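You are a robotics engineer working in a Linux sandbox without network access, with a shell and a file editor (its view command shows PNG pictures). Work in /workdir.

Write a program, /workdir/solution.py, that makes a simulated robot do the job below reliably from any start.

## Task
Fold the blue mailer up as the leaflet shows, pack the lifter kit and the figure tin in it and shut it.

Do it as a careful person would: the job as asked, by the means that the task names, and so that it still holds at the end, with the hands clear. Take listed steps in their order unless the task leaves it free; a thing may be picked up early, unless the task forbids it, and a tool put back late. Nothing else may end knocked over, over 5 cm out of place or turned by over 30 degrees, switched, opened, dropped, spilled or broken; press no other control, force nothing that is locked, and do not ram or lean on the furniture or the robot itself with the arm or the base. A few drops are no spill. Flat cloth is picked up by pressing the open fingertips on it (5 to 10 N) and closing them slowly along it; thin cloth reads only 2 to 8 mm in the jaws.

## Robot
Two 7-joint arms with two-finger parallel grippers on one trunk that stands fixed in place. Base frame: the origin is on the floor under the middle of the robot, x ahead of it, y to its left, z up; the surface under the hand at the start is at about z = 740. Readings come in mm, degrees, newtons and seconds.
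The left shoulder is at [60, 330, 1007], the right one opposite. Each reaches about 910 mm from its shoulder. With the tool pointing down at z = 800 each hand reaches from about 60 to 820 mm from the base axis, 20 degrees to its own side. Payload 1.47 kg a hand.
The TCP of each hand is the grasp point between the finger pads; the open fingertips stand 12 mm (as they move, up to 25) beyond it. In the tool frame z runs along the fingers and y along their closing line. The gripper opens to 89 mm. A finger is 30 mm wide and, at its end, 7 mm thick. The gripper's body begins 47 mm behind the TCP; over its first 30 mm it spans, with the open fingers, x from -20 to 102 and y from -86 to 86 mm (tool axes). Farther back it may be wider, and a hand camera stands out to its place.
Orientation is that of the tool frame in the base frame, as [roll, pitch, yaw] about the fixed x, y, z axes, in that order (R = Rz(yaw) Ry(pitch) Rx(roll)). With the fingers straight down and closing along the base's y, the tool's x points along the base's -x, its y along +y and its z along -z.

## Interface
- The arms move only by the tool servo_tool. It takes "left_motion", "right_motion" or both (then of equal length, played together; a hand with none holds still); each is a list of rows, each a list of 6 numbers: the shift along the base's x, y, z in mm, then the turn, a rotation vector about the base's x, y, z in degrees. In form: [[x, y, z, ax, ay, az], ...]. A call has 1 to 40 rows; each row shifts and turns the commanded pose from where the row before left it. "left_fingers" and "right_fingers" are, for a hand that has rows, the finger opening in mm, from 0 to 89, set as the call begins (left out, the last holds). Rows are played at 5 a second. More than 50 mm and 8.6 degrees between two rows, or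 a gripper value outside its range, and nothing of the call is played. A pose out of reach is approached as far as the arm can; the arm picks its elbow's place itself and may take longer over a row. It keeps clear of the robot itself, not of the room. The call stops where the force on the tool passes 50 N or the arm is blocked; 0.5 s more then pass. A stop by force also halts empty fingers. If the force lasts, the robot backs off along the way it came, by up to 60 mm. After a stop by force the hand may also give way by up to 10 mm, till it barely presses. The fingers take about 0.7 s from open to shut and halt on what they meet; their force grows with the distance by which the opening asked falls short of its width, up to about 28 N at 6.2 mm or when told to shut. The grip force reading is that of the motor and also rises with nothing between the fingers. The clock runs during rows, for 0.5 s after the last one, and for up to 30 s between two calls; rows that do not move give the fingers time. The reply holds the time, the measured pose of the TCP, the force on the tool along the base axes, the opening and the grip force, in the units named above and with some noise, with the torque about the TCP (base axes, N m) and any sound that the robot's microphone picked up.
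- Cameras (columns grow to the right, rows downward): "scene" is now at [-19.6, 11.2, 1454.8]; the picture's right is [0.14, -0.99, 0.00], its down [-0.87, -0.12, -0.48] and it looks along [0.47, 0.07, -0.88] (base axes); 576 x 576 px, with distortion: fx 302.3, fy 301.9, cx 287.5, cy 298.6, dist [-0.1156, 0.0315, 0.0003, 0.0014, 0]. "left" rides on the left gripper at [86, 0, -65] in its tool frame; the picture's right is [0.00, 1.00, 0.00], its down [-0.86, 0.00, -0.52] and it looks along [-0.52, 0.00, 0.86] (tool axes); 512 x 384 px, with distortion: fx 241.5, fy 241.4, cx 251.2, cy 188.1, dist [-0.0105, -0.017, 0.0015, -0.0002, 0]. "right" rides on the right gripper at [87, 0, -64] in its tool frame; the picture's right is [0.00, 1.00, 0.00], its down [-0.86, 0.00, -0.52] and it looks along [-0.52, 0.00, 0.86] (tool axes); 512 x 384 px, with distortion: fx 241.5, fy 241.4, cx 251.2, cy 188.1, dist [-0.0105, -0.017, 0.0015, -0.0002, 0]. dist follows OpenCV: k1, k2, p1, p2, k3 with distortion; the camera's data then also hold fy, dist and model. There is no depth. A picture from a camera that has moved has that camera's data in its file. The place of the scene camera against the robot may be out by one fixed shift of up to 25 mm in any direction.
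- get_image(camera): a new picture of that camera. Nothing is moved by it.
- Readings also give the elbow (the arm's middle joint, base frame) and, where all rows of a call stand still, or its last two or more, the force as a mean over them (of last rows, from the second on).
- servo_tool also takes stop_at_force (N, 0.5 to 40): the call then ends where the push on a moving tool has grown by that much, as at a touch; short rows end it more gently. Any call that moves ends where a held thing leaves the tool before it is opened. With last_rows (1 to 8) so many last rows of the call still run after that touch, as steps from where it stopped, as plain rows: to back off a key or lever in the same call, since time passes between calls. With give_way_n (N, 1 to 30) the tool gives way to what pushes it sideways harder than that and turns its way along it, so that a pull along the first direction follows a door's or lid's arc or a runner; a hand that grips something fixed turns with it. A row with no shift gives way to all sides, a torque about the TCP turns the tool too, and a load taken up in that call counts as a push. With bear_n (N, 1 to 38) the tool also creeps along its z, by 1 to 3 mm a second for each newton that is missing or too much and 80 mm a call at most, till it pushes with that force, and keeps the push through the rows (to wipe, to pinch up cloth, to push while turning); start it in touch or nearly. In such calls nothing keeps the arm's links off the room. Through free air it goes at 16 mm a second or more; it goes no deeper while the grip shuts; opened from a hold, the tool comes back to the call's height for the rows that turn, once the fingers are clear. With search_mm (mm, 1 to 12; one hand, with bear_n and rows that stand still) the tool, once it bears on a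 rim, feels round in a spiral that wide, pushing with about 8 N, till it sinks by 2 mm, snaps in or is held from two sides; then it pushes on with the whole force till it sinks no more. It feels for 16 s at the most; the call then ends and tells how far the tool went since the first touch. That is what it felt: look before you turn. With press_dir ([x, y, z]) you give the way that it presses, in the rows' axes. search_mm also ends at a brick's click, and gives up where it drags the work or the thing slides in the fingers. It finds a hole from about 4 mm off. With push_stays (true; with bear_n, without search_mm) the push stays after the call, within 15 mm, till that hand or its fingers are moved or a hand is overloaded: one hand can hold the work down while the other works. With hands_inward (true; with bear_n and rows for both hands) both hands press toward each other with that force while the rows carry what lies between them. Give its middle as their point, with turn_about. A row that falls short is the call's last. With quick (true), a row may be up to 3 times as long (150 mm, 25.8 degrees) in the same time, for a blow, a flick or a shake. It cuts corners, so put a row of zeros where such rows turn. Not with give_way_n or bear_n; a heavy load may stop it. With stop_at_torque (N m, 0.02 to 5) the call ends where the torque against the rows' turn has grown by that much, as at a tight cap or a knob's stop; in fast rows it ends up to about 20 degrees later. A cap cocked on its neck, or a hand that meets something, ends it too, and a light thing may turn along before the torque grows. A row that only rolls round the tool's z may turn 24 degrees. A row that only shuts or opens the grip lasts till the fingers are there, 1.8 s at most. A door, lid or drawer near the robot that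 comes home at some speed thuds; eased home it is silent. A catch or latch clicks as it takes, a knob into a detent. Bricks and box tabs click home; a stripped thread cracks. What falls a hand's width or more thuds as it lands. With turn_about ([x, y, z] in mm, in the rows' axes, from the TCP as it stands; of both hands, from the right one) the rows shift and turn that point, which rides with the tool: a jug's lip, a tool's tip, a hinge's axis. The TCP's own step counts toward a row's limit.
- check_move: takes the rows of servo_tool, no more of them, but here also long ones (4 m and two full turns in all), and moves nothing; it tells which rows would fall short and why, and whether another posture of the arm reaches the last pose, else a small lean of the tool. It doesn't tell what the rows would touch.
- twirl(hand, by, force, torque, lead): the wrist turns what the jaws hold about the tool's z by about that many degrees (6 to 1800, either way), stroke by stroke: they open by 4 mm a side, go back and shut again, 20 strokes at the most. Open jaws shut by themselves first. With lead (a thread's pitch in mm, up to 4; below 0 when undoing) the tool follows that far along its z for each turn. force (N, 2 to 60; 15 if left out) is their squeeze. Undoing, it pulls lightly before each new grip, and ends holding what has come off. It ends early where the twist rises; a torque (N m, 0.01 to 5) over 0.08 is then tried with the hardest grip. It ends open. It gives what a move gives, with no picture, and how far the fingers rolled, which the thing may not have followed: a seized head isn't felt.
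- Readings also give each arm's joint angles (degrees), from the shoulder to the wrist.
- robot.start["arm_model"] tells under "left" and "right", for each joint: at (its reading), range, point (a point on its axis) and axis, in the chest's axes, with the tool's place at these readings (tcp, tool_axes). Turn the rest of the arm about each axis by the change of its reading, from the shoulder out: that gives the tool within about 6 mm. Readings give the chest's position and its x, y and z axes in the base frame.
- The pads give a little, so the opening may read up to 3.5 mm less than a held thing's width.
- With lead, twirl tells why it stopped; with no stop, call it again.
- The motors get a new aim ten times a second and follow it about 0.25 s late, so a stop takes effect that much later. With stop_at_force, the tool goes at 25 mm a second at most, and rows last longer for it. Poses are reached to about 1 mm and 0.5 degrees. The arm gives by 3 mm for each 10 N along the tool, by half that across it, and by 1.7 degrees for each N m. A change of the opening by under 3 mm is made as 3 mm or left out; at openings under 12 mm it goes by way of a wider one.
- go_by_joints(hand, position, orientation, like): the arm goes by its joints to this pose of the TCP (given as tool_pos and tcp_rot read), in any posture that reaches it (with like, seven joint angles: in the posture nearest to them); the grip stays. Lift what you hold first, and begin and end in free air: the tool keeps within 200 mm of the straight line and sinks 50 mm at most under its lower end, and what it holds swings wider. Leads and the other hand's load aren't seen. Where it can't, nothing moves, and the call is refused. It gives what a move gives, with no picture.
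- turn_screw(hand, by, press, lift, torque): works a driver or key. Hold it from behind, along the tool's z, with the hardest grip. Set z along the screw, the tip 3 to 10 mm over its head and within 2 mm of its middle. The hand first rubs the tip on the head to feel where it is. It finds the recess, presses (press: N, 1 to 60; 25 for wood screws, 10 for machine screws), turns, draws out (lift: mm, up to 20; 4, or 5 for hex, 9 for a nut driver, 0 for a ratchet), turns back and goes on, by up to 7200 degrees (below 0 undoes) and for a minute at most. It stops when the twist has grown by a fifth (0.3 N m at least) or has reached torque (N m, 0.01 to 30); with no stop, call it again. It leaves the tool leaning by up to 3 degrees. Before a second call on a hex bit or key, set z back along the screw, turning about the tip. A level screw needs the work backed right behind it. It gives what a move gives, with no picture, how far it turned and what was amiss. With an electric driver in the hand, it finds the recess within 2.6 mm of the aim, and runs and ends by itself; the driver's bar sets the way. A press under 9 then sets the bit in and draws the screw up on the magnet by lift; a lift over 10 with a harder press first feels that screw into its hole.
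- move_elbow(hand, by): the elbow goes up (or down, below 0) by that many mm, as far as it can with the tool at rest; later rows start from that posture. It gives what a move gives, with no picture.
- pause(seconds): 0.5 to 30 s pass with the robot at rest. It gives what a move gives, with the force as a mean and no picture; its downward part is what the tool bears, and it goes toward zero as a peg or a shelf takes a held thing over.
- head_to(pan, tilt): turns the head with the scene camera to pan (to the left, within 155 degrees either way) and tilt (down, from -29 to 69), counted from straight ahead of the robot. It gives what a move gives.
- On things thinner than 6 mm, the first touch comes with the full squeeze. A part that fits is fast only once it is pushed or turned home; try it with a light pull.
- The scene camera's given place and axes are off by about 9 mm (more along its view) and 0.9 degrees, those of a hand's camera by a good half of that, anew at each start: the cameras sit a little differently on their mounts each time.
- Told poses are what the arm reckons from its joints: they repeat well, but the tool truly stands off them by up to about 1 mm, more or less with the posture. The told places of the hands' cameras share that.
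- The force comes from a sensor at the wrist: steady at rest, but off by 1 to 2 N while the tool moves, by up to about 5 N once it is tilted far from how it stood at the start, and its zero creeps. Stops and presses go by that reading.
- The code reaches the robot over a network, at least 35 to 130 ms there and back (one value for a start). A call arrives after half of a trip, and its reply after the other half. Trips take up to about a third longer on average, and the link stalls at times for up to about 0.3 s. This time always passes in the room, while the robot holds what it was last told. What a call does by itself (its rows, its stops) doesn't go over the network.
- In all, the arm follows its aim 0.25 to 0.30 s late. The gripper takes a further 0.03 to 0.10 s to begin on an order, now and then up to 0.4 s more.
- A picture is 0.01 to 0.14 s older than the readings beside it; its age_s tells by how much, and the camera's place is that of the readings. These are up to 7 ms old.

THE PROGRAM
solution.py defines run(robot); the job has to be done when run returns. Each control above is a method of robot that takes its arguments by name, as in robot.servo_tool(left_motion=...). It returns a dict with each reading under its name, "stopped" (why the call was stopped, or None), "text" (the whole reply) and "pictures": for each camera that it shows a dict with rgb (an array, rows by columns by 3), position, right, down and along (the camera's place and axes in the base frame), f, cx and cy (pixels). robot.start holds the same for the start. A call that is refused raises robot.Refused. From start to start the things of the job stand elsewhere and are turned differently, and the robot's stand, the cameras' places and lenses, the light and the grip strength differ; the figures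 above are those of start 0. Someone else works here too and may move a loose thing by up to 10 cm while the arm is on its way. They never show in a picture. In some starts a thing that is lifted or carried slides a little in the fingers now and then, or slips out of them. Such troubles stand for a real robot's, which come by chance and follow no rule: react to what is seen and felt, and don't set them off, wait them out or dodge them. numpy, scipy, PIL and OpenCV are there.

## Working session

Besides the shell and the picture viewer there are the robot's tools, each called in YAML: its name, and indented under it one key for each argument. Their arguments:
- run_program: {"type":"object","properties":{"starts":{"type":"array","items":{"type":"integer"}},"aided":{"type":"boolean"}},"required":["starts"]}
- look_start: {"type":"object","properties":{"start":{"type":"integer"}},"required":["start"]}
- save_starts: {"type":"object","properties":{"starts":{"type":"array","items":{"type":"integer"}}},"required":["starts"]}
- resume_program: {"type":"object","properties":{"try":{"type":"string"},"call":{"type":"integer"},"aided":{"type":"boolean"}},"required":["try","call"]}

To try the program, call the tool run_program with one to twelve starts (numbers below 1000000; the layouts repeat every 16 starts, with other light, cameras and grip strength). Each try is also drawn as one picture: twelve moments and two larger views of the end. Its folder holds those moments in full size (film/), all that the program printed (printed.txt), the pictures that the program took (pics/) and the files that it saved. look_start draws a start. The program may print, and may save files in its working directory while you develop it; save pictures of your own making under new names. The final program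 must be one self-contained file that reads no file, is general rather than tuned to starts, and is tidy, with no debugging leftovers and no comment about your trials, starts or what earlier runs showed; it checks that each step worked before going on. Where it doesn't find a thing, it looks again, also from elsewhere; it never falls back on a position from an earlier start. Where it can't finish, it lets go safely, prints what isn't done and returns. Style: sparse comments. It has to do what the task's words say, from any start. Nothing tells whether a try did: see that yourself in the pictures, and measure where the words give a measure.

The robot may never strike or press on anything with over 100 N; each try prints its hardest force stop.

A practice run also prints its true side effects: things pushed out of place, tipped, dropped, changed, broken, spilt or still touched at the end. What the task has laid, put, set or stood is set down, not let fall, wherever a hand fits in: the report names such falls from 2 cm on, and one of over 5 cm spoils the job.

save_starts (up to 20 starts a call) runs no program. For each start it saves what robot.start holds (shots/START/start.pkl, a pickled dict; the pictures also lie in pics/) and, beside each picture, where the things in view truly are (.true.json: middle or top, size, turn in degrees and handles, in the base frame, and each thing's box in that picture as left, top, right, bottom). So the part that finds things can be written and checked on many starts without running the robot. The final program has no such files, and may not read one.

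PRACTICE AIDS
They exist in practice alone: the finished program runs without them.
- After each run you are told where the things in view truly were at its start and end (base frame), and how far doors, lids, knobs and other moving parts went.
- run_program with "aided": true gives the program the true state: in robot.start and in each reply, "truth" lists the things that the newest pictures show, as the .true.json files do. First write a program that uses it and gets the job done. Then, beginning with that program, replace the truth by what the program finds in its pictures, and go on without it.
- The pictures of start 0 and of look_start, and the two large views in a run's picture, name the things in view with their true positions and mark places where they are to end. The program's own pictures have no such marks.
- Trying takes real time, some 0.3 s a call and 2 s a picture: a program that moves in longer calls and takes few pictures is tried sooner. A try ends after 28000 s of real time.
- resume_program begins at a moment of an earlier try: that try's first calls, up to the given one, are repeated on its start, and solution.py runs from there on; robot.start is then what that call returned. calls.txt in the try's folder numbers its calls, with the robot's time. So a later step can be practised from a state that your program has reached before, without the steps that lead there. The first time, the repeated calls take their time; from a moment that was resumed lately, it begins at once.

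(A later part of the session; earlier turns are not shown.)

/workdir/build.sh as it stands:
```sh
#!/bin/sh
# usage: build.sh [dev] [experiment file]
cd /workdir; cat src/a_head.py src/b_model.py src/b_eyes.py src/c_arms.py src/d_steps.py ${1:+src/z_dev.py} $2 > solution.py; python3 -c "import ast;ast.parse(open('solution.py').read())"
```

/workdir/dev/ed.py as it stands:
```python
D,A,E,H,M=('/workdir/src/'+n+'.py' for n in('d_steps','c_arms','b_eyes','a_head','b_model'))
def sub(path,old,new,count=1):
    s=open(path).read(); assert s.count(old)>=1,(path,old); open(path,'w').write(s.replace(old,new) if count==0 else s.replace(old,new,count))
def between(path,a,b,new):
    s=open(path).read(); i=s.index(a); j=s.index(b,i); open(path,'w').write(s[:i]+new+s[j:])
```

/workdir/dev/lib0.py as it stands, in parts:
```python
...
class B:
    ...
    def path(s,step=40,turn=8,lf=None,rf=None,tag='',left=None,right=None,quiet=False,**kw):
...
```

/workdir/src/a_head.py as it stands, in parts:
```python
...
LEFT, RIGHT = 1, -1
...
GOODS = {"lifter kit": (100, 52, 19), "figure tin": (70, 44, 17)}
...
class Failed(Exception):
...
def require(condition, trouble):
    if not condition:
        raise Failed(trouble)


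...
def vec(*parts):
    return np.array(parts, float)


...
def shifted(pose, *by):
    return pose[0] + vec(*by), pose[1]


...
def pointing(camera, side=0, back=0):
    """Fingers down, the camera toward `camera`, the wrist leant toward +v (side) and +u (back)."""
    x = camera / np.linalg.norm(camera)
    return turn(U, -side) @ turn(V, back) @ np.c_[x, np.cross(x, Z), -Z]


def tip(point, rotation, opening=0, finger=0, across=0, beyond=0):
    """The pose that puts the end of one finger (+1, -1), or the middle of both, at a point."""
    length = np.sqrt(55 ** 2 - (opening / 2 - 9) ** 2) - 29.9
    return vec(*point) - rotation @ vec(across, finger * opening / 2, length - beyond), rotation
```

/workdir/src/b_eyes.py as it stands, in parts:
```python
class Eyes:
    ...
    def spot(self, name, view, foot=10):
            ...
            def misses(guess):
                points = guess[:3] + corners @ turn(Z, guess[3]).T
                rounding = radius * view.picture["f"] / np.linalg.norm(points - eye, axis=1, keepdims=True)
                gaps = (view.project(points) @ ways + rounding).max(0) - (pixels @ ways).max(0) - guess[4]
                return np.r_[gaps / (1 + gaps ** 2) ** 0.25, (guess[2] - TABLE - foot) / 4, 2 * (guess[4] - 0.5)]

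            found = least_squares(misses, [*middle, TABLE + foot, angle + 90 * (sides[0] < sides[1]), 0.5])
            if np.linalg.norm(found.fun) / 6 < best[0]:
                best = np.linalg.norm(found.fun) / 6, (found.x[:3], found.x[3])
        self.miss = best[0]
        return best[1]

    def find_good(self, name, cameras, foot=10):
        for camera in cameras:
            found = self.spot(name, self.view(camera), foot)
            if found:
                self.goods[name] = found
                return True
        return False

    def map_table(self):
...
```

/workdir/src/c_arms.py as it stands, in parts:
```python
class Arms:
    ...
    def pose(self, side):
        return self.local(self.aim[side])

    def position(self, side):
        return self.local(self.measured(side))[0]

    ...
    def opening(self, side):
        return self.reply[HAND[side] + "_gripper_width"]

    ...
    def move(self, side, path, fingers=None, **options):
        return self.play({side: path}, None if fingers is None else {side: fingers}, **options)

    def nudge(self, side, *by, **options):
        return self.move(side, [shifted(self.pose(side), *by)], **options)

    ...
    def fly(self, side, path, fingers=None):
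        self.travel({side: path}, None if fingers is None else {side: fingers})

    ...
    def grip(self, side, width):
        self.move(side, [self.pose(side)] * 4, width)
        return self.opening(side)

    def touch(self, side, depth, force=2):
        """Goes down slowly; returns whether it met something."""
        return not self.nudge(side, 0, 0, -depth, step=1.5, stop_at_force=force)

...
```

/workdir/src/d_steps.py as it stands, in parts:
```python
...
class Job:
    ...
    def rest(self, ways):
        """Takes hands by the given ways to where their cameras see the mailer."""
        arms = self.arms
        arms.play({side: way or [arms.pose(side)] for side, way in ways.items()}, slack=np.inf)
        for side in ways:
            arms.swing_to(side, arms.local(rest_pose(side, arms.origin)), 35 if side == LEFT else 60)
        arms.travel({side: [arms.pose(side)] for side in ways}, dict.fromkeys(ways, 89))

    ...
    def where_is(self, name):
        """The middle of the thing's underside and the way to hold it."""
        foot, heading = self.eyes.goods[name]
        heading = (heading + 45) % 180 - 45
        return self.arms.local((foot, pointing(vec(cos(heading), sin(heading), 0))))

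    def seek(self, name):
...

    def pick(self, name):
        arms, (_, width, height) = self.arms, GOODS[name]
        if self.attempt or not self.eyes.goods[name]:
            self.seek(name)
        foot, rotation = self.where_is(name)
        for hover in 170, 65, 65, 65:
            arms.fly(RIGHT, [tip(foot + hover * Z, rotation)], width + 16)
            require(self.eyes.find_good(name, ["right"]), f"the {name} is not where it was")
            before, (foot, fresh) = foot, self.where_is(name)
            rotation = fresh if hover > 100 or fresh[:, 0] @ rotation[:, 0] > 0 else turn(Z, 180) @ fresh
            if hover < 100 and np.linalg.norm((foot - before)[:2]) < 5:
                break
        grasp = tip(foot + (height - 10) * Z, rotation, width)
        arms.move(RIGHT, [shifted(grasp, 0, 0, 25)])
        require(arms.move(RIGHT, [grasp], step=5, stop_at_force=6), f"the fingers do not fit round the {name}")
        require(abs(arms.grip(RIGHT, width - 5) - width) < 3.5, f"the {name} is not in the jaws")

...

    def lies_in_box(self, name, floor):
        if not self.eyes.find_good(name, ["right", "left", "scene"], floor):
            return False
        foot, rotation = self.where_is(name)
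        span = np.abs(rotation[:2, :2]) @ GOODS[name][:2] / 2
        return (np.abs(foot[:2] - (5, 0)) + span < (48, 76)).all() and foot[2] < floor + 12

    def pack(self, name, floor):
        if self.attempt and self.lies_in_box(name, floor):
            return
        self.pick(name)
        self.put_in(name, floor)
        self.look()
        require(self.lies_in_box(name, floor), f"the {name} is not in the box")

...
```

```bash
cd /workdir; python3 - <<'EOF'
import sys; sys.path.insert(0,'dev')
from ed import *
between(D,'''    def pick(self, name):''','''    def lies_in_box''','''    def sight(self, name, hover):
        """Measures the thing from above, or else from somewhat aside."""
        foot, rotation = self.where_is(name)
        for aside in (0, 0, 0), (45, 0, -40), (-45, 0, -40), (0, 50, -40):
            self.arms.fly(RIGHT, [tip(foot + hover * Z + rotation @ aside, rotation)], GOODS[name][1] + 16)
            if self.eyes.find_good(name, ["right"]):
                return np.linalg.norm((self.where_is(name)[0] - foot)[:2])
        raise Failed(f"the {name} is not where it was")

    def pick(self, name):
        """Feels for what the thing lies on and grips its upper half; returns how high above its foot."""
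        arms, (_, width, height) = self.arms, GOODS[name]
        if self.attempt or not self.eyes.goods[name]:
            self.seek(name)
        self.sight(name, 170)
        require(any(self.sight(name, 65) < 5 for _ in range(3)), f"the {name} does not lie still")
        foot, rotation = self.where_is(name)
        above = tip(foot + (height + 6) * Z, rotation, width)
        arms.move(RIGHT, [shifted(above, 0, 0, 25), above])
        require(arms.touch(RIGHT, height + 22, 3), f"there is nothing under the {name}")
        level = foot[2] + height + 6 + arms.position(RIGHT)[2] - above[0][2]
        require(level < foot[2] + height - 7, f"the fingers do not fit round the {name}")
        lift = max(height - 11 - 2 * self.attempt, 2)
        arms.nudge(RIGHT, 0, 0, lift)
        require(abs(arms.grip(RIGHT, width - 5) - width) < 3.5, f"the {name} is not in the jaws")
        return lift

    def put_in(self, name, floor, lift):
        arms, width, square = self.arms, GOODS[name][1], pointing(V)
        (u, v, _), rotation = arms.pose(RIGHT)
        way = [((u, v, 36), rotation), ((-30, min(v, -185), 36), square), ((-30, -175, 36), square),
               ((-30, -160, 80), square), ((-30, -10, 80), square), ((0, 0, 76), square), ((0, 0, floor + 18), square)]
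        self.laden = True
        arms.move(RIGHT, [tip(point + lift * Z, turned, width) for point, turned in way], step=30)
        require(abs(arms.opening(RIGHT) - width) < 3.5, f"the {name} has slipped out")
        arms.move(RIGHT, [tip((0, 0, max(18, floor + lift - 2)), square, width)], step=2, stop_at_force=3)
        arms.grip(RIGHT, width + 5)
        self.laden = False
        arms.move(RIGHT, [tip((0, 0, 80), square, width)], step=20)
        self.rest({RIGHT: [tip((-30, -10, 110), square), (vec(-30, -10, 200), square)]})

''')
sub(D,'''        self.pick(name)
        self.put_in(name, floor)
''','''        self.put_in(name, floor, self.pick(name))
''')
sub(D,'''        heading = (heading + 45) % 180 - 45
''','''        heading = (heading + 45) % 180 - 45
''')
EOF
grep -E 'pick|put_in' runs/059_start256/printed.txt | sed -e 's/ j\[.*\]//' | cut -c1-130
```

```text
307 pick:1095<pack:1131  r[  78.7 -315.6  205.2] e[-0.4  0.1  0.4] F[0.2 0.7 1. ] w67.5 
309 pick:1095<pack:1131  r[  75.7 -314.2  101.2] e[ 0.1 -0.7 -0.4] F[0.3 0.4 1. ] w67.5 
311 pick:1102<pack:1131  r[  76.3 -312.7   68.1] e[-0.1  0.7 -0. ] F[0.4 0.7 1. ] w67.5 
312 pick:1103<pack:1131  r[  76.2 -312.8   43.5] e[-0.2  0.5  0.4] F[0.5 0.2 0.8] w67.5 
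313 pick:1104<pack:1131  r[  76.1 -312.8   43.4] e[-0.3  0.5  0.3] F[0.6 0.4 0.7] w51.3 
314 put_in:1113<pack:1132  r[ 0.1 -0.1 52.8] e[ 0.1 -0.1  0.4] F[0.3 0.1 0.2] w51.3 
315 put_in:1115<pack:1132  r[ 0.3 -0.5 39.8] e[ 0.3 -0.5 -0.6] F[0.4 0.3 0.3] w51.3 
316 put_in:1116<pack:1132  r[ 0.2 -0.4 39.9] e[ 0.2 -0.4 -0.5] F[0.5 0.3 0.5] w56.8 
317 put_in:1118<pack:1132  r[  0.6  -0.7 102.7] e[ 0.6 -0.7  0.3] F[0.7 0.3 0.9] w56.3 
325 pick:1095<pack:1131  r[ -10.1 -362.8  205.4] e[ 0.1 -0.8  1.3] F[0.6 0.2 0.6] w59.6 
327 pick:1095<pack:1131  r[ -14.1 -359.7   97.2] e[-1.2  0.8 -0.7] F[0.3 0.5 0.7] w59.6 
329 pick:1102<pack:1131  r[ -11.5 -361.    65.5] e[ 0.7 -0.2  0.1] F[0.4 0.7 1.2] w59.6 
330 pick:1103<pack:1131  r[ -11.5 -360.9   40.4] e[ 0.7 -0.1  0. ] F[0.3 0.5 0.7] w59.6 
331 pick:1104<pack:1131  r[ -11.4 -361.    40.3] e[ 0.8 -0.2 -0.1] F[0.3 0.4 0.7] w44.0 
332 put_in:1113<pack:1132  r[ 0.5 -0.2 71. ] e[ 0.5 -0.2  0.5] F[0.5 0.4 0.3] w44.0 
333 put_in:1115<pack:1132  r[ 1.2 -0.7 52.9] e[ 1.2 -0.7  2.4] F[0.4 0.2 1.2] w44.0 touch
334 put_in:1116<pack:1132  r[ 1.2 -0.6 52.9] e[0.  0.1 0. ] F[0.5 0.3 0.9] w49.3 
335 put_in:1118<pack:1132  r[  0.1   0.  104. ] e[0.1 0.  0.5] F[0.5 0.6 0.5] w49.3 
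```

```bash
cd /workdir; python3 - <<'EOF'
import sys; sys.path.insert(0,'dev')
from ed import *
sub(D,'''        heading = (heading + 45) % 180 - 45
''','')
sub(D,'above = tip(foot + (height + 6) * Z, rotation, width)','above = tip(foot + (height + 6) * Z, rotation, width + 16)')
sub(D,'''        lift = max(height - 11 - 2 * self.attempt, 2)
        arms.nudge(RIGHT, 0, 0, lift)
''','''        lift = max(height - 10 - 2 * self.attempt, 2)
        arms.move(RIGHT, [tip((*foot[:2], level + lift), rotation, width)])
''')
sub(E,'''best = np.linalg.norm(found.fun) / 6, (found.x[:3], found.x[3])''','''best = np.linalg.norm(found.fun) / 6, (found.x[:3], (found.x[3] + 45) % 180 - 45)''')
sub(E,'''            if found:
                self.goods[name] = found
                return True
''','''            if found:
                jump = found[1] - (self.goods[name] or found)[1]
                self.goods[name] = found[0], found[1] - 180 * np.sign(jump) * (abs(jump) > 160)
                return True
''')
EOF
./build.sh dev
```

```text
(no output)
```

run_program:
  starts: [260,262,263,265,266,267,268,270,271,258]
  aided: true

```text
start 260: the program ran to its end; ended at 731 s after 445 calls; force stops 0; side effects: none; picture: runs/060_start260/film.png
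truly, at the start (base frame, mm): blue mailer middle [303.0, 73.0, 741.0], turned -87.0 degrees; lifter kit middle [379.0, -351.0, 759.0], turned 169.0 degrees; blue mailer inside top [307.0, 74.0, 743.0], turned -87.0 degrees; figure tin middle [402.0, -254.0, 758.0], turned 162.0 degrees; blue mailer left lid wing middle [462.0, 183.0, 741.0], turned to 0.0 degrees (shut 90.0, open 0.0); blue mailer lid middle [468.0, 83.0, 741.0], turned to -0.0 degrees (shut 90.0, open 0.0); blue mailer tuck flap middle [545.0, 87.0, 741.0], turned to -0.0 degrees (shut 90.0, open 0.0); blue mailer back wall middle [386.0, 78.0, 741.0], turned to -0.0 degrees (shut 90.0, open 0.0); blue mailer left back ear middle [379.0, 185.0, 741.0], turned to 0.0 degrees (shut 90.0, open 0.0); blue mailer right lid wing middle [473.0, -17.0, 741.0], turned to 0.0 degrees (shut 90.0, open 0.0); blue mailer right back ear middle [391.0, -29.0, 741.0], turned to 0.0 degrees (shut 90.0, open 0.0); blue mailer left outer wall middle [297.0, 193.0, 741.0], turned to -0.0 degrees (shut 90.0, open 0.0); blue mailer left wall top middle [295.0, 228.0, 741.0], turned to -0.0 degrees (shut 90.0, open 0.0); mailer leaflet middle [779.0, 95.0, 873.0], turned -107.0 degrees; blue mailer left inner wall middle [293.0, 262.0, 741.0], turned to -0.0 degrees (shut 90.0, open 0.0); swap goods board middle [391.0, -302.0, 745.0], turned 166.0 degrees
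truly, at the end (base frame, mm): blue mailer left wall top middle [399.0, 224.0, 804.0], turned to 94.2 degrees (shut 90.0, open 0.0); blue mailer right wall top middle [410.0, 54.0, 804.0], turned to 91.1 degrees (shut 90.0, open 0.0); blue mailer left lid wing middle [401.0, 216.0, 779.0], turned to 89.3 degrees (shut 90.0, open 0.0); blue mailer left outer wall middle [399.0, 228.0, 773.0], turned to 89.6 degrees (shut 90.0, open 0.0); blue mailer right lid wing middle [411.0, 62.0, 779.0], turned to 89.0 degrees (shut 90.0, open 0.0); blue mailer right outer wall middle [410.0, 51.0, 773.0], turned to 89.6 degrees (shut 90.0, open 0.0); blue mailer left inner wall middle [400.0, 220.0, 773.0], turned to 85.1 degrees (shut 90.0, open 0.0); blue mailer right inner wall middle [410.0, 58.0, 774.0], turned to 88.3 degrees (shut 90.0, open 0.0); blue mailer lid middle [405.0, 139.0, 802.0], turned to 91.2 degrees (shut 90.0, open 0.0); blue mailer front wall middle [353.0, 136.0, 773.0], turned to 89.3 degrees (shut 90.0, open 0.0); blue mailer back wall middle [455.0, 142.0, 773.0], turned to 91.1 degrees (shut 90.0, open 0.0); swap goods board middle [391.0, -302.0, 745.0], turned 166.0 degrees
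truly, parts that move: blue mailer left lid wing turns from 90 (shut) to 0 (open) degrees: 0 at the start, 0 to 156.9 on the way, 89.3 at the end; blue mailer lid turns from 90 (shut) to 0 (open) degrees: -0 at the start, -101.8 to 91.5 on the way, 91.2 at the end; blue mailer tuck flap turns from 90 (shut) to 0 (open) degrees: -0 at the start, -0.2 to 134.6 on the way, 88.4 at the end; blue mailer back wall turns from 90 (shut) to 0 (open) degrees: -0 at the start, -0 to 143.2 on the way, 91.1 at the end; blue mailer left back ear turns from 90 (shut) to 0 (open) degrees: 0 at the start, -14.7 to 155.3 on the way, 89.4 at the end; blue mailer right lid wing turns from 90 (shut) to 0 (open) degrees: 0 at the start, 0 to 156.7 on the way, 89 at the end; blue mailer right back ear turns from 90 (shut) to 0 (open) degrees: 0 at the start, -14.7 to 153.3 on the way, 89.4 at the end; blue mailer left outer wall turns from 90 (shut) to 0 (open) degrees: -0 at the start, -0 to 90.4 on the way, 89.6 at the end

434 tuck_in:1195<shut:1205  r[-37.5   0.1 101.8] e[0.5 0.1 0.7] F[-0.2  0.5  1. ] w0.0 j[-76 -39 123 104  39  58 -62] 
435 tuck_in:1196<shut:1205  r[-38.5   0.6  86.3] e[-1.   0.6  0.5] F[-0.4 -0.2  4.1] w0.0 j[-76 -41 124 105  40  57 -63] 
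437 rest:749<shut:1206  r[ -30.5 -150.1  219.3] e[-0.5 -0.1 -0.7] F[ 0.   0.3 -0.1] w0.0 j[-36 -14  76 121  15  63 -61] 
438 rest:751<shut:1206 go_by_joints right [-87  60 111 152 -12  28 -57] [120.0, -572.1, 1169.9] 
439 rest:752<shut:1206  r[ -32.7 -198.4  260.1] e[-0.  -0.2 -0.4] F[0.  0.  0.5] w88.9 j[-87  60 111 152 -12  28 -57] 
440 rest:749<shut:1207  l[  0.2 199.4 167.1] e[-0.1  0.5 -4.8] F[ 0.3 -0.4 -0.2] w8.8 j[-123   12   91  141   41   75  -49] 
441 rest:751<shut:1207 go_by_joints left [-134   41  112  138   16   75 -108] [-30.1, 492.0, 1240.0] 
442 rest:752<shut:1207  l[ -7.5 201.4 260.1] e[-0.1  0.  -0.3] F[ 0.2 -0.3 -0.2] w88.9 j[-134   41  112  138   16   75 -108] 
445 LOOK shut:1209 [402.9 139.5   3.8] err [-2.1  0.5  0.8] q [538   2] lid*=91/91  1s
........................................................................................................................................................................................................................................................................................................................................................................................................................................................................................................................................................................................................................................................................................................................................................................................................................................................................................................................................................................................................................................................................................................................................................................................................................................................................................................................................................................................................................................................................................................................................

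start 262: the program ran to its end; ended at 671 s after 383 calls; force stops 0; side effects: none; picture: runs/060_start262/film.png
truly, at the start (base frame, mm): blue mailer middle [370.0, 131.0, 741.0], turned -78.0 degrees; lifter kit middle [507.0, -256.0, 759.0], turned -118.0 degrees; blue mailer inside top [374.0, 132.0, 743.0], turned -78.0 degrees; figure tin middle [421.0, -204.0, 758.0], turned -125.0 degrees; blue mailer back wall middle [451.0, 148.0, 741.0], turned to -0.0 degrees (shut 90.0, open 0.0); blue mailer lid middle [531.0, 164.0, 741.0], turned to -0.0 degrees (shut 90.0, open 0.0); blue mailer right back ear middle [472.0, 42.0, 741.0], turned to 0.0 degrees (shut 90.0, open 0.0); blue mailer left back ear middle [428.0, 253.0, 741.0], turned to 0.0 degrees (shut 90.0, open 0.0); blue mailer right lid wing middle [551.0, 66.0, 741.0], turned to 0.0 degrees (shut 90.0, open 0.0); blue mailer right outer wall middle [394.0, 13.0, 741.0], turned to -0.0 degrees (shut 90.0, open 0.0); blue mailer left lid wing middle [511.0, 262.0, 741.0], turned to 0.0 degrees (shut 90.0, open 0.0); blue mailer left outer wall middle [346.0, 248.0, 741.0], turned to -0.0 degrees (shut 90.0, open 0.0); blue mailer front wall middle [289.0, 114.0, 741.0], turned to 0.0 degrees (shut 90.0, open 0.0); blue mailer right inner wall middle [408.0, -54.0, 741.0], turned to -0.0 degrees (shut 90.0, open 0.0); blue mailer right wall top middle [401.0, -21.0, 741.0], turned to -0.0 degrees (shut 90.0, open 0.0); blue mailer tuck flap middle [607.0, 180.0, 741.0], turned to -0.0 degrees (shut 90.0, open 0.0)
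truly, at the end (base frame, mm): blue mailer left wall top middle [406.0, 236.0, 804.0], turned to 90.6 degrees (shut 90.0, open 0.0); blue mailer right wall top middle [412.0, 65.0, 805.0], turned to 90.0 degrees (shut 90.0, open 0.0); blue mailer left lid wing middle [408.0, 228.0, 779.0], turned to 90.2 degrees (shut 90.0, open 0.0); blue mailer left outer wall middle [406.0, 239.0, 773.0], turned to 89.6 degrees (shut 90.0, open 0.0); blue mailer right outer wall middle [412.0, 62.0, 773.0], turned to 89.6 degrees (shut 90.0, open 0.0); blue mailer right lid wing middle [413.0, 74.0, 779.0], turned to 91.2 degrees (shut 90.0, open 0.0); blue mailer right inner wall middle [411.0, 69.0, 774.0], turned to 89.3 degrees (shut 90.0, open 0.0); blue mailer left inner wall middle [406.0, 232.0, 774.0], turned to 88.7 degrees (shut 90.0, open 0.0); blue mailer lid middle [409.0, 151.0, 802.0], turned to 91.2 degrees (shut 90.0, open 0.0); blue mailer tuck flap middle [360.0, 149.0, 772.0], turned to 88.4 degrees (shut 90.0, open 0.0); blue mailer front wall middle [357.0, 149.0, 773.0], turned to 89.3 degrees (shut 90.0, open 0.0); blue mailer back wall middle [460.0, 152.0, 773.0], turned to 91.1 degrees (shut 90.0, open 0.0); swap goods board middle [464.0, -230.0, 745.0], turned -121.0 degrees; mailer leaflet middle [743.0, 82.0, 873.0], turned -96.0 degrees
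truly, parts that move: blue mailer back wall turns from 90 (shut) to 0 (open) degrees: -0 at the start, -0 to 143.6 on the way, 91.1 at the end; blue mailer lid turns from 90 (shut) to 0 (open) degrees: -0 at the start, -100.9 to 91.5 on the way, 91.2 at the end; blue mailer right back ear turns from 90 (shut) to 0 (open) degrees: 0 at the start, -16.1 to 152.6 on the way, 89.4 at the end; blue mailer left back ear turns from 90 (shut) to 0 (open) degrees: 0 at the start, -16.1 to 153.2 on the way, 89.4 at the end; blue mailer right lid wing turns from 90 (shut) to 0 (open) degrees: 0 at the start, 0 to 158.1 on the way, 91.2 at the end; blue mailer right outer wall turns from 90 (shut) to 0 (open) degrees: -0 at the start, -0 to 90.4 on the way, 89.6 at the end; blue mailer left lid wing turns from 90 (shut) to 0 (open) degrees: 0 at the start, 0 to 157.7 on the way, 90.2 at the end; blue mailer left outer wall turns from 90 (shut) to 0 (open) degrees: -0 at the start, -0 to 90.4 on the way, 89.6 at the end
7] 
372 tuck_in:1195<shut:1205  r[-38.6   0.1 101.7] e[-0.6  0.1  0.6] F[-0.2  0.9  1.4] w0.0 j[ 14  39  52 100 -36  59 -12] 
373 tuck_in:1196<shut:1205  r[-38.1  -0.2  85.6] e[ 0.5 -0.3 -0.1] F[-0.5 -0.5  4.1] w0.0 j[ 15  40  51 101 -37  57 -11] 
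375 rest:749<shut:1206  r[ -29.9 -150.6  219. ] e[ 0.1 -0.6 -1. ] F[-0.2  0.4 -0.2] w0.0 j[-29  -5  73 120   5  61 -50] 
376 rest:751<shut:1206 go_by_joints right [-84  58 110 151 -12  26 -56] [135.0, -564.0, 1176.0] 
377 rest:752<shut:1206  r[ -25.9 -199.2  259.9] e[-0.1  0.4 -0.6] F[0.1 0.2 0.1] w88.9 j[-84  59 110 151 -12  26 -56] 
378 rest:749<shut:1207  l[  1.6 198.9 167.5] e[-0.3  0.1 -5. ] F[0.6 0.1 0.4] w9.1 j[-110   17   79  137   36   75  -46] 
379 rest:751<shut:1207 go_by_joints left [-136   35  111  135   20   78 -113] [-16.9, 470.8, 1256.9] 
380 rest:752<shut:1207  l[-14.6 200.5 260.4] e[-0.  -0.1 -0.1] F[0.7 0.2 0.5] w88.5 j[-136   35  111  135   20   78 -113] 
383 LOOK shut:1209 [407.6 151.4   1.7] err [-1.4  0.4 -0.3] q [566   0] lid*=88/91  1s
........................................................................................................................................................................................................................................................................................................................................................................................................................................................................................................................................................................................................................................................................................................................................................................................................................................................................................................................................................................................................................................................................................................................................................................................................................................................................................................................................................................................................................................................................................................................................

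start 263: the program ran to its end; ended at 629 s after 383 calls; force stops 0; side effects: none; picture: runs/060_start263/film.png
truly, at the start (base frame, mm): blue mailer middle [316.0, 176.0, 741.0], turned -95.0 degrees; lifter kit middle [426.0, -217.0, 759.0], turned 106.0 degrees; blue mailer inside top [320.0, 176.0, 743.0], turned -95.0 degrees; figure tin middle [524.0, -195.0, 758.0], turned 99.0 degrees; blue mailer left lid wing middle [489.0, 260.0, 741.0], turned to 0.0 degrees (shut 90.0, open 0.0); blue mailer left back ear middle [408.0, 276.0, 741.0], turned to 0.0 degrees (shut 90.0, open 0.0); blue mailer lid middle [480.0, 161.0, 741.0], turned to -0.0 degrees (shut 90.0, open 0.0); blue mailer back wall middle [399.0, 168.0, 741.0], turned to -0.0 degrees (shut 90.0, open 0.0); swap goods board middle [475.0, -206.0, 745.0], turned 103.0 degrees; blue mailer tuck flap middle [557.0, 153.0, 741.0], turned to -0.0 degrees (shut 90.0, open 0.0); blue mailer left outer wall middle [328.0, 296.0, 741.0], turned to -0.0 degrees (shut 90.0, open 0.0); mailer leaflet middle [731.0, 227.0, 873.0], turned -76.0 degrees; blue mailer left wall top middle [331.0, 330.0, 741.0], turned to -0.0 degrees (shut 90.0, open 0.0); blue mailer right lid wing middle [470.0, 61.0, 741.0], turned to 0.0 degrees (shut 90.0, open 0.0); blue mailer left inner wall middle [334.0, 364.0, 741.0], turned to -0.0 degrees (shut 90.0, open 0.0); blue mailer right back ear middle [387.0, 62.0, 741.0], turned to 0.0 degrees (shut 90.0, open 0.0)
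truly, at the end (base frame, mm): blue mailer left wall top middle [404.0, 226.0, 804.0], turned to 92.8 degrees (shut 90.0, open 0.0); blue mailer right wall top middle [409.0, 55.0, 805.0], turned to 90.1 degrees (shut 90.0, open 0.0); blue mailer left lid wing middle [406.0, 217.0, 780.0], turned to 90.8 degrees (shut 90.0, open 0.0); blue mailer left outer wall middle [404.0, 229.0, 773.0], turned to 89.6 degrees (shut 90.0, open 0.0); blue mailer right outer wall middle [409.0, 52.0, 773.0], turned to 89.6 degrees (shut 90.0, open 0.0); blue mailer right lid wing middle [410.0, 64.0, 780.0], turned to 90.5 degrees (shut 90.0, open 0.0); blue mailer left inner wall middle [405.0, 222.0, 774.0], turned to 86.5 degrees (shut 90.0, open 0.0); blue mailer right inner wall middle [409.0, 59.0, 774.0], turned to 89.3 degrees (shut 90.0, open 0.0); blue mailer lid middle [407.0, 141.0, 803.0], turned to 91.1 degrees (shut 90.0, open 0.0); blue mailer tuck flap middle [358.0, 139.0, 773.0], turned to 88.5 degrees (shut 90.0, open 0.0); blue mailer front wall middle [355.0, 139.0, 773.0], turned to 89.2 degrees (shut 90.0, open 0.0); swap goods board middle [475.0, -206.0, 745.0], turned 103.0 degrees; blue mailer back wall middle [458.0, 142.0, 773.0], turned to 91.1 degrees (shut 90.0, open 0.0); mailer leaflet middle [731.0, 227.0, 873.0], turned -76.0 degrees
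truly, parts that move: blue mailer left lid wing turns from 90 (shut) to 0 (open) degrees: 0 at the start, 0 to 159.5 on the way, 90.8 at the end; blue mailer left back ear turns from 90 (shut) to 0 (open) degrees: 0 at the start, -15 to 154.4 on the way, 89.4 at the end; blue mailer lid turns from 90 (shut) to 0 (open) degrees: -0 at the start, -101.7 to 91.5 on the way, 91.1 at the end; blue mailer back wall turns from 90 (shut) to 0 (open) degrees: -0 at the start, -0 to 143.4 on the way, 91.1 at the end; blue mailer tuck flap turns from 90 (shut) to 0 (open) degrees: -0 at the start, -0.7 to 134.6 on the way, 88.5 at the end; blue mailer left outer wall turns from 90 (shut) to 0 (open) degrees: -0 at the start, -0 to 90.4 on the way, 89.6 at the end; blue mailer left wall top turns from 90 (shut) to 0 (open) degrees: -0 at the start, -0 to 97.9 on the way, 92.8 at the end; blue mailer right lid wing turns from 90 (shut) to 0 (open) degrees: 0 at the start, 0 to 159.5 on the way, 90.5 at the end
-61] 
372 tuck_in:1195<shut:1205  r[-37.8   0.3 102.5] e[0.2 0.3 1.4] F[-0.3  0.7  1.3] w0.0 j[-77 -39 124 103  38  59 -59] 
373 tuck_in:1196<shut:1205  r[-37.8   0.1  85.9] e[-0.  -0.2 -0.6] F[0.4 0.1 2.3] w0.0 j[-78 -41 125 104  40  57 -60] 
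375 rest:749<shut:1206  r[ -30.3 -150.   218.5] e[-0.3 -0.  -1.5] F[ 0.2 -0.1  0.3] w0.0 j[-34 -13  74 122  14  62 -58] 
376 rest:751<shut:1206 go_by_joints right [-87  60 111 152 -11  28 -57] [123.0, -570.0, 1172.0] 
377 rest:752<shut:1206  r[ -25.4 -199.3  260.1] e[-0.5  0.6 -0.2] F[ 0.5 -0.   0.4] w88.4 j[-87  60 111 152 -11  28 -57] 
378 rest:749<shut:1207  l[  1.  199.3 167.2] e[-0.6 -0.3 -4.7] F[0.9 0.4 1.3] w10.0 j[-112   16   81  138   38   75  -47] 
379 rest:751<shut:1207 go_by_joints left [-138   34  114  137   22   77 -113] [-17.9, 464.8, 1259.9] 
380 rest:752<shut:1207  l[-15.  200.7 259.6] e[ 0.1 -0.  -0.1] F[1.  0.5 1.3] w88.4 j[-138   34  114  137   22   77 -113] 
383 LOOK shut:1209 [405.6 139.6   1.3] err [-1.4 -1.4 -0.7] q [557   5] lid*=89/91  1s
........................................................................................................................................................................................................................................................................................................................................................................................................................................................................................................................................................................................................................................................................................................................................................................................................................................................................................................................................................................................................................................................................................................................................................................................................................................................................................................................................................................................................................................................................................................................................

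start 265: the program ran to its end; ended at 700 s after 399 calls; force stops 0; side effects: none; picture: runs/060_start265/film.png
truly, at the start (base frame, mm): blue mailer middle [391.0, 98.0, 741.0], turned -96.0 degrees; lifter kit middle [457.0, -238.0, 759.0], turned 113.0 degrees; blue mailer inside top [395.0, 98.0, 743.0], turned -96.0 degrees; figure tin middle [551.0, -204.0, 758.0], turned 106.0 degrees; blue mailer left back ear middle [483.0, 197.0, 741.0], turned to 0.0 degrees (shut 90.0, open 0.0); blue mailer left outer wall middle [403.0, 218.0, 741.0], turned to -0.0 degrees (shut 90.0, open 0.0); blue mailer back wall middle [473.0, 90.0, 741.0], turned to -0.0 degrees (shut 90.0, open 0.0); blue mailer left wall top middle [406.0, 252.0, 741.0], turned to -0.0 degrees (shut 90.0, open 0.0); blue mailer left front ear middle [320.0, 213.0, 741.0], turned to -0.0 degrees (shut 90.0, open 0.0); blue mailer left inner wall middle [410.0, 286.0, 741.0], turned to -0.0 degrees (shut 90.0, open 0.0); blue mailer left lid wing middle [564.0, 181.0, 741.0], turned to 0.0 degrees (shut 90.0, open 0.0); blue mailer front wall middle [308.0, 107.0, 741.0], turned to 0.0 degrees (shut 90.0, open 0.0); blue mailer lid middle [554.0, 82.0, 741.0], turned to -0.0 degrees (shut 90.0, open 0.0); blue mailer right back ear middle [461.0, -17.0, 741.0], turned to 0.0 degrees (shut 90.0, open 0.0); blue mailer right outer wall middle [379.0, -21.0, 741.0], turned to -0.0 degrees (shut 90.0, open 0.0); blue mailer right lid wing middle [544.0, -18.0, 741.0], turned to 0.0 degrees (shut 90.0, open 0.0)
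truly, at the end (base frame, mm): blue mailer left wall top middle [414.0, 215.0, 804.0], turned to 93.3 degrees (shut 90.0, open 0.0); blue mailer right wall top middle [426.0, 45.0, 805.0], turned to 89.5 degrees (shut 90.0, open 0.0); blue mailer left lid wing middle [416.0, 206.0, 780.0], turned to 91.0 degrees (shut 90.0, open 0.0); blue mailer left outer wall middle [414.0, 218.0, 773.0], turned to 89.6 degrees (shut 90.0, open 0.0); blue mailer right outer wall middle [426.0, 42.0, 773.0], turned to 89.6 degrees (shut 90.0, open 0.0); blue mailer right lid wing middle [427.0, 54.0, 780.0], turned to 91.3 degrees (shut 90.0, open 0.0); blue mailer left inner wall middle [414.0, 211.0, 773.0], turned to 86.0 degrees (shut 90.0, open 0.0); blue mailer right inner wall middle [426.0, 49.0, 774.0], turned to 89.8 degrees (shut 90.0, open 0.0); blue mailer lid middle [420.0, 130.0, 803.0], turned to 91.1 degrees (shut 90.0, open 0.0); blue mailer front wall middle [368.0, 126.0, 773.0], turned to 89.3 degrees (shut 90.0, open 0.0); blue mailer back wall middle [471.0, 133.0, 773.0], turned to 91.1 degrees (shut 90.0, open 0.0); swap goods board middle [504.0, -221.0, 745.0], turned 110.0 degrees
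truly, parts that move: blue mailer left back ear turns from 90 (shut) to 0 (open) degrees: 0 at the start, -17.2 to 152.3 on the way, 89.4 at the end; blue mailer left outer wall turns from 90 (shut) to 0 (open) degrees: -0 at the start, -0 to 90.4 on the way, 89.6 at the end; blue mailer back wall turns from 90 (shut) to 0 (open) degrees: -0 at the start, -0 to 144.1 on the way, 91.1 at the end; blue mailer left wall top turns from 90 (shut) to 0 (open) degrees: -0 at the start, -0 to 98 on the way, 93.3 at the end; blue mailer left front ear turns from 90 (shut) to 0 (open) degrees: -0 at the start, -22.7 to 153.6 on the way, 90 at the end; blue mailer left inner wall turns from 90 (shut) to 0 (open) degrees: -0 at the start, -0 to 108.5 on the way, 86 at the end; blue mailer left lid wing turns from 90 (shut) to 0 (open) degrees: 0 at the start, 0 to 159 on the way, 91 at the end; blue mailer front wall turns from 90 (shut) to 0 (open) degrees: 0 at the start, -20.4 to 146.5 on the way, 89.3 at the end
-65] 
388 tuck_in:1195<shut:1205  r[-38.1   0.4 101.4] e[-0.1  0.4  0.3] F[-0.1  0.5  0.8] w0.0 j[-79 -39 124 103  38  58 -64] 
389 tuck_in:1196<shut:1205  r[-37.7   0.7  86.1] e[0.4 0.3 0.7] F[-0.1  0.4  2.9] w0.0 j[-80 -40 126 104  39  57 -64] 
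391 rest:749<shut:1206  r[ -29.8 -149.3  220. ] e[0.2 0.7 0. ] F[0.2 0.3 0.3] w0.0 j[-40 -11  79 120  12  62 -61] 
392 rest:751<shut:1206 go_by_joints right [-86  60 109 149 -11  30 -59] [125.0, -570.1, 1171.0] 
393 rest:752<shut:1206  r[ -33.8 -198.1  259.6] e[-0.4 -0.1  0.4] F[-0.6  1.3  0. ] w88.9 j[-86  60 109 149 -11  30 -59] 
394 rest:749<shut:1207  l[  1.4 198.5 166.6] e[-0.5 -0.7 -5.9] F[ 0.5 -0.3 -0.1] w10.1 j[-116   15   88  140   41   72  -46] 
395 rest:751<shut:1207 go_by_joints left [-130   41  110  136   17   72 -106] [-16.1, 498.9, 1240.0] 
396 rest:752<shut:1207  l[ -6.3 200.9 259.7] e[-0.8 -0.7 -0.1] F[0.4 0.2 0.3] w88.9 j[-129   41  110  136   17   73 -106] 
399 LOOK shut:1209 [419.6 129.4   4.1] err [-0.4 -0.6  0.1] q [558   1] lid*=91/91  1s
........................................................................................................................................................................................................................................................................................................................................................................................................................................................................................................................................................................................................................................................................................................................................................................................................................................................................................................................................................................................................................................................................................................................................................................................................................................................................................................................................................................................................................................................................................................................................

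start 266: the program ran to its end; ended at 196 s after 148 calls; force stops 0; side effects: none; picture: runs/060_start266/film.png
truly, at the start (base frame, mm): blue mailer middle [357.0, 179.0, 741.0], turned -124.0 degrees; lifter kit middle [467.0, -132.0, 759.0], turned 11.0 degrees; blue mailer inside top [360.0, 177.0, 743.0], turned -124.0 degrees; figure tin middle [481.0, -231.0, 758.0], turned 4.0 degrees; blue mailer left outer wall middle [424.0, 278.0, 741.0], turned to -0.0 degrees (shut 90.0, open 0.0); swap goods board middle [474.0, -182.0, 745.0], turned 8.0 degrees; blue mailer left wall top middle [444.0, 307.0, 741.0], turned to -0.0 degrees (shut 90.0, open 0.0); blue mailer left back ear middle [485.0, 222.0, 741.0], turned to 0.0 degrees (shut 90.0, open 0.0); blue mailer left front ear middle [350.0, 314.0, 741.0], turned to -0.0 degrees (shut 90.0, open 0.0); blue mailer back wall middle [425.0, 132.0, 741.0], turned to -0.0 degrees (shut 90.0, open 0.0); blue mailer front wall middle [288.0, 226.0, 741.0], turned to 0.0 degrees (shut 90.0, open 0.0); blue mailer left inner wall middle [463.0, 335.0, 741.0], turned to -0.0 degrees (shut 90.0, open 0.0); blue mailer left lid wing middle [549.0, 169.0, 741.0], turned to 0.0 degrees (shut 90.0, open 0.0); blue mailer lid middle [492.0, 86.0, 741.0], turned to -0.0 degrees (shut 90.0, open 0.0); blue mailer right outer wall middle [289.0, 80.0, 741.0], turned to -0.0 degrees (shut 90.0, open 0.0); blue mailer right back ear middle [363.0, 44.0, 741.0], turned to 0.0 degrees (shut 90.0, open 0.0)
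truly, at the end (base frame, mm): blue mailer middle [358.0, 177.0, 748.0], turned -124.0 degrees; lifter kit middle [467.0, -132.0, 759.0], turned 11.0 degrees; blue mailer inside top [362.0, 175.0, 749.0], turned -124.0 degrees; figure tin middle [481.0, -231.0, 758.0], turned 4.0 degrees; blue mailer left front ear middle [351.0, 312.0, 757.0], turned to -0.0 degrees (shut 90.0, open 0.0); blue mailer right back ear middle [366.0, 43.0, 742.0], turned to 0.1 degrees (shut 90.0, open 0.0); blue mailer right inner wall middle [253.0, 21.0, 748.0], turned to -0.0 degrees (shut 90.0, open 0.0); blue mailer right wall top middle [272.0, 49.0, 748.0], turned to -0.0 degrees (shut 90.0, open 0.0); blue mailer right lid wing middle [438.0, 2.0, 742.0], turned to 0.1 degrees (shut 90.0, open 0.0); blue mailer right outer wall middle [291.0, 78.0, 748.0], turned to 0.1 degrees (shut 90.0, open 0.0); blue mailer left wall top middle [445.0, 305.0, 748.0], turned to -0.0 degrees (shut 90.0, open 0.0); blue mailer left inner wall middle [464.0, 334.0, 748.0], turned to -0.0 degrees (shut 90.0, open 0.0); blue mailer left outer wall middle [426.0, 277.0, 748.0], turned to 0.0 degrees (shut 90.0, open 0.0); blue mailer front wall middle [290.0, 223.0, 757.0], turned to 0.3 degrees (shut 90.0, open 0.0); blue mailer right front ear middle [231.0, 133.0, 757.0], turned to 0.0 degrees (shut 90.0, open 0.0); blue mailer back wall middle [427.0, 131.0, 742.0], turned to 6.5 degrees (shut 90.0, open 0.0)
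truly, parts that move: blue mailer left outer wall turns from 90 (shut) to 0 (open) degrees: -0 at the start, -0 to -0 on the way, 0 at the end; blue mailer left wall top turns from 90 (shut) to 0 (open) degrees: -0 at the start, -0 to -0 on the way, -0 at the end; blue mailer left back ear turns from 90 (shut) to 0 (open) degrees: 0 at the start, 0 to 0 on the way, 0 at the end; blue mailer left front ear turns from 90 (shut) to 0 (open) degrees: -0 at the start, -0 to -0 on the way, -0 at the end; blue mailer back wall turns from 90 (shut) to 0 (open) degrees: -0 at the start, -0 to 32.5 on the way, 6.5 at the end; blue mailer front wall turns from 90 (shut) to 0 (open) degrees: 0 at the start, 0 to 8.1 on the way, 0.3 at the end; blue mailer left inner wall turns from 90 (shut) to 0 (open) degrees: -0 at the start, -0 to -0 on the way, -0 at the end; blue mailer left lid wing turns from 90 (shut) to 0 (open) degrees: 0 at the start, 0 to 0.1 on the way, 0.1 at the end
f reach, approached as far as the arm can: row 1 (row 1: the arm would meet the other arm; short by 23.0 mm and 0.0 degrees)
143 rest:751<retreat:785 go_by_joints right [-83  57 114 157 -14  20 -48] [134.9, -558.0, 1183.1] 
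144 rest:752<retreat:785  r[ 101.2 -173.4  260.6] e[ 0.8 -0.4  0.4] F[0.3 0.2 0.1] w88.8 j[-83  58 114 157 -14  20 -48] 
145 let_go:770<retreat:785  l[98.9 -4.3 19.5] e[ 0.1  0.8 -4.9] F[-2.6  0.5  6.5] w21.1 j[-29  47  48 112  -2  63 -21] 
146 rest:749<retreat:785  l[ 49.1 169.3 264.2] e[-0.9 -0.7 -5.8] F[-1.  -0.5  0.6] w20.1 j[-44  32  52  84   3 107 -29] 
147 rest:751<retreat:785 go_by_joints left [-145   40  113  137   15   83 -113] [-55.2, 468.9, 1244.1] 
148 rest:752<retreat:785  l[-122.7  158.2  260.1] e[0.1 0.3 0.1] F[ 0.4 -0.7 -0.6] w88.8 j[-145   40  113  137   15   83 -113] 
Not done (it has not worked in four attempts): front wall, back wall, left ears, right ears, left wall, right wall, right wing, left wing, tuck flap, packing the kit, packing the tin, shutting the lid
........................................................................................................................................................................................................................................................................................................................................................................................................................................................................................................................................................................................................................................................................................................................................................................................................................................................................................................................................................................................................................................................................................................................................................................................................................................................................................................................................................................................................................................................................................................................................

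start 267: the program ran to its end; ended at 629 s after 383 calls; force stops 0; side effects: none; picture: runs/060_start267/film.png
truly, at the start (base frame, mm): blue mailer middle [442.0, 231.0, 741.0], turned -87.0 degrees; lifter kit middle [441.0, -126.0, 759.0], turned 41.0 degrees; blue mailer inside top [446.0, 231.0, 743.0], turned -87.0 degrees; figure tin middle [502.0, -205.0, 758.0], turned 34.0 degrees; blue mailer back wall middle [525.0, 235.0, 741.0], turned to -0.0 degrees (shut 90.0, open 0.0); blue mailer left outer wall middle [435.0, 351.0, 741.0], turned to -0.0 degrees (shut 90.0, open 0.0); blue mailer left back ear middle [517.0, 343.0, 741.0], turned to 0.0 degrees (shut 90.0, open 0.0); blue mailer front wall middle [359.0, 227.0, 741.0], turned to 0.0 degrees (shut 90.0, open 0.0); blue mailer left wall top middle [434.0, 386.0, 741.0], turned to -0.0 degrees (shut 90.0, open 0.0); blue mailer left front ear middle [355.0, 334.0, 741.0], turned to -0.0 degrees (shut 90.0, open 0.0); blue mailer lid middle [606.0, 239.0, 741.0], turned to -0.0 degrees (shut 90.0, open 0.0); blue mailer right back ear middle [529.0, 128.0, 741.0], turned to 0.0 degrees (shut 90.0, open 0.0); blue mailer right outer wall middle [448.0, 111.0, 741.0], turned to -0.0 degrees (shut 90.0, open 0.0); blue mailer left lid wing middle [600.0, 339.0, 741.0], turned to 0.0 degrees (shut 90.0, open 0.0); blue mailer left inner wall middle [432.0, 419.0, 741.0], turned to -0.0 degrees (shut 90.0, open 0.0); blue mailer right front ear middle [366.0, 119.0, 741.0], turned to -0.0 degrees (shut 90.0, open 0.0)
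truly, at the end (base frame, mm): blue mailer right wall top middle [408.0, 114.0, 804.0], turned to 90.4 degrees (shut 90.0, open 0.0); blue mailer left wall top middle [410.0, 284.0, 804.0], turned to 91.5 degrees (shut 90.0, open 0.0); blue mailer right lid wing middle [409.0, 122.0, 779.0], turned to 89.2 degrees (shut 90.0, open 0.0); blue mailer right outer wall middle [408.0, 111.0, 773.0], turned to 89.6 degrees (shut 90.0, open 0.0); blue mailer left lid wing middle [411.0, 277.0, 779.0], turned to 89.0 degrees (shut 90.0, open 0.0); blue mailer left outer wall middle [410.0, 288.0, 773.0], turned to 89.6 degrees (shut 90.0, open 0.0); blue mailer right inner wall middle [408.0, 118.0, 774.0], turned to 88.9 degrees (shut 90.0, open 0.0); blue mailer left inner wall middle [410.0, 281.0, 774.0], turned to 87.8 degrees (shut 90.0, open 0.0); blue mailer lid middle [409.0, 199.0, 802.0], turned to 91.3 degrees (shut 90.0, open 0.0); blue mailer front wall middle [357.0, 200.0, 773.0], turned to 89.2 degrees (shut 90.0, open 0.0); blue mailer back wall middle [460.0, 199.0, 773.0], turned to 91.1 degrees (shut 90.0, open 0.0); swap goods board middle [472.0, -166.0, 745.0], turned 38.0 degrees
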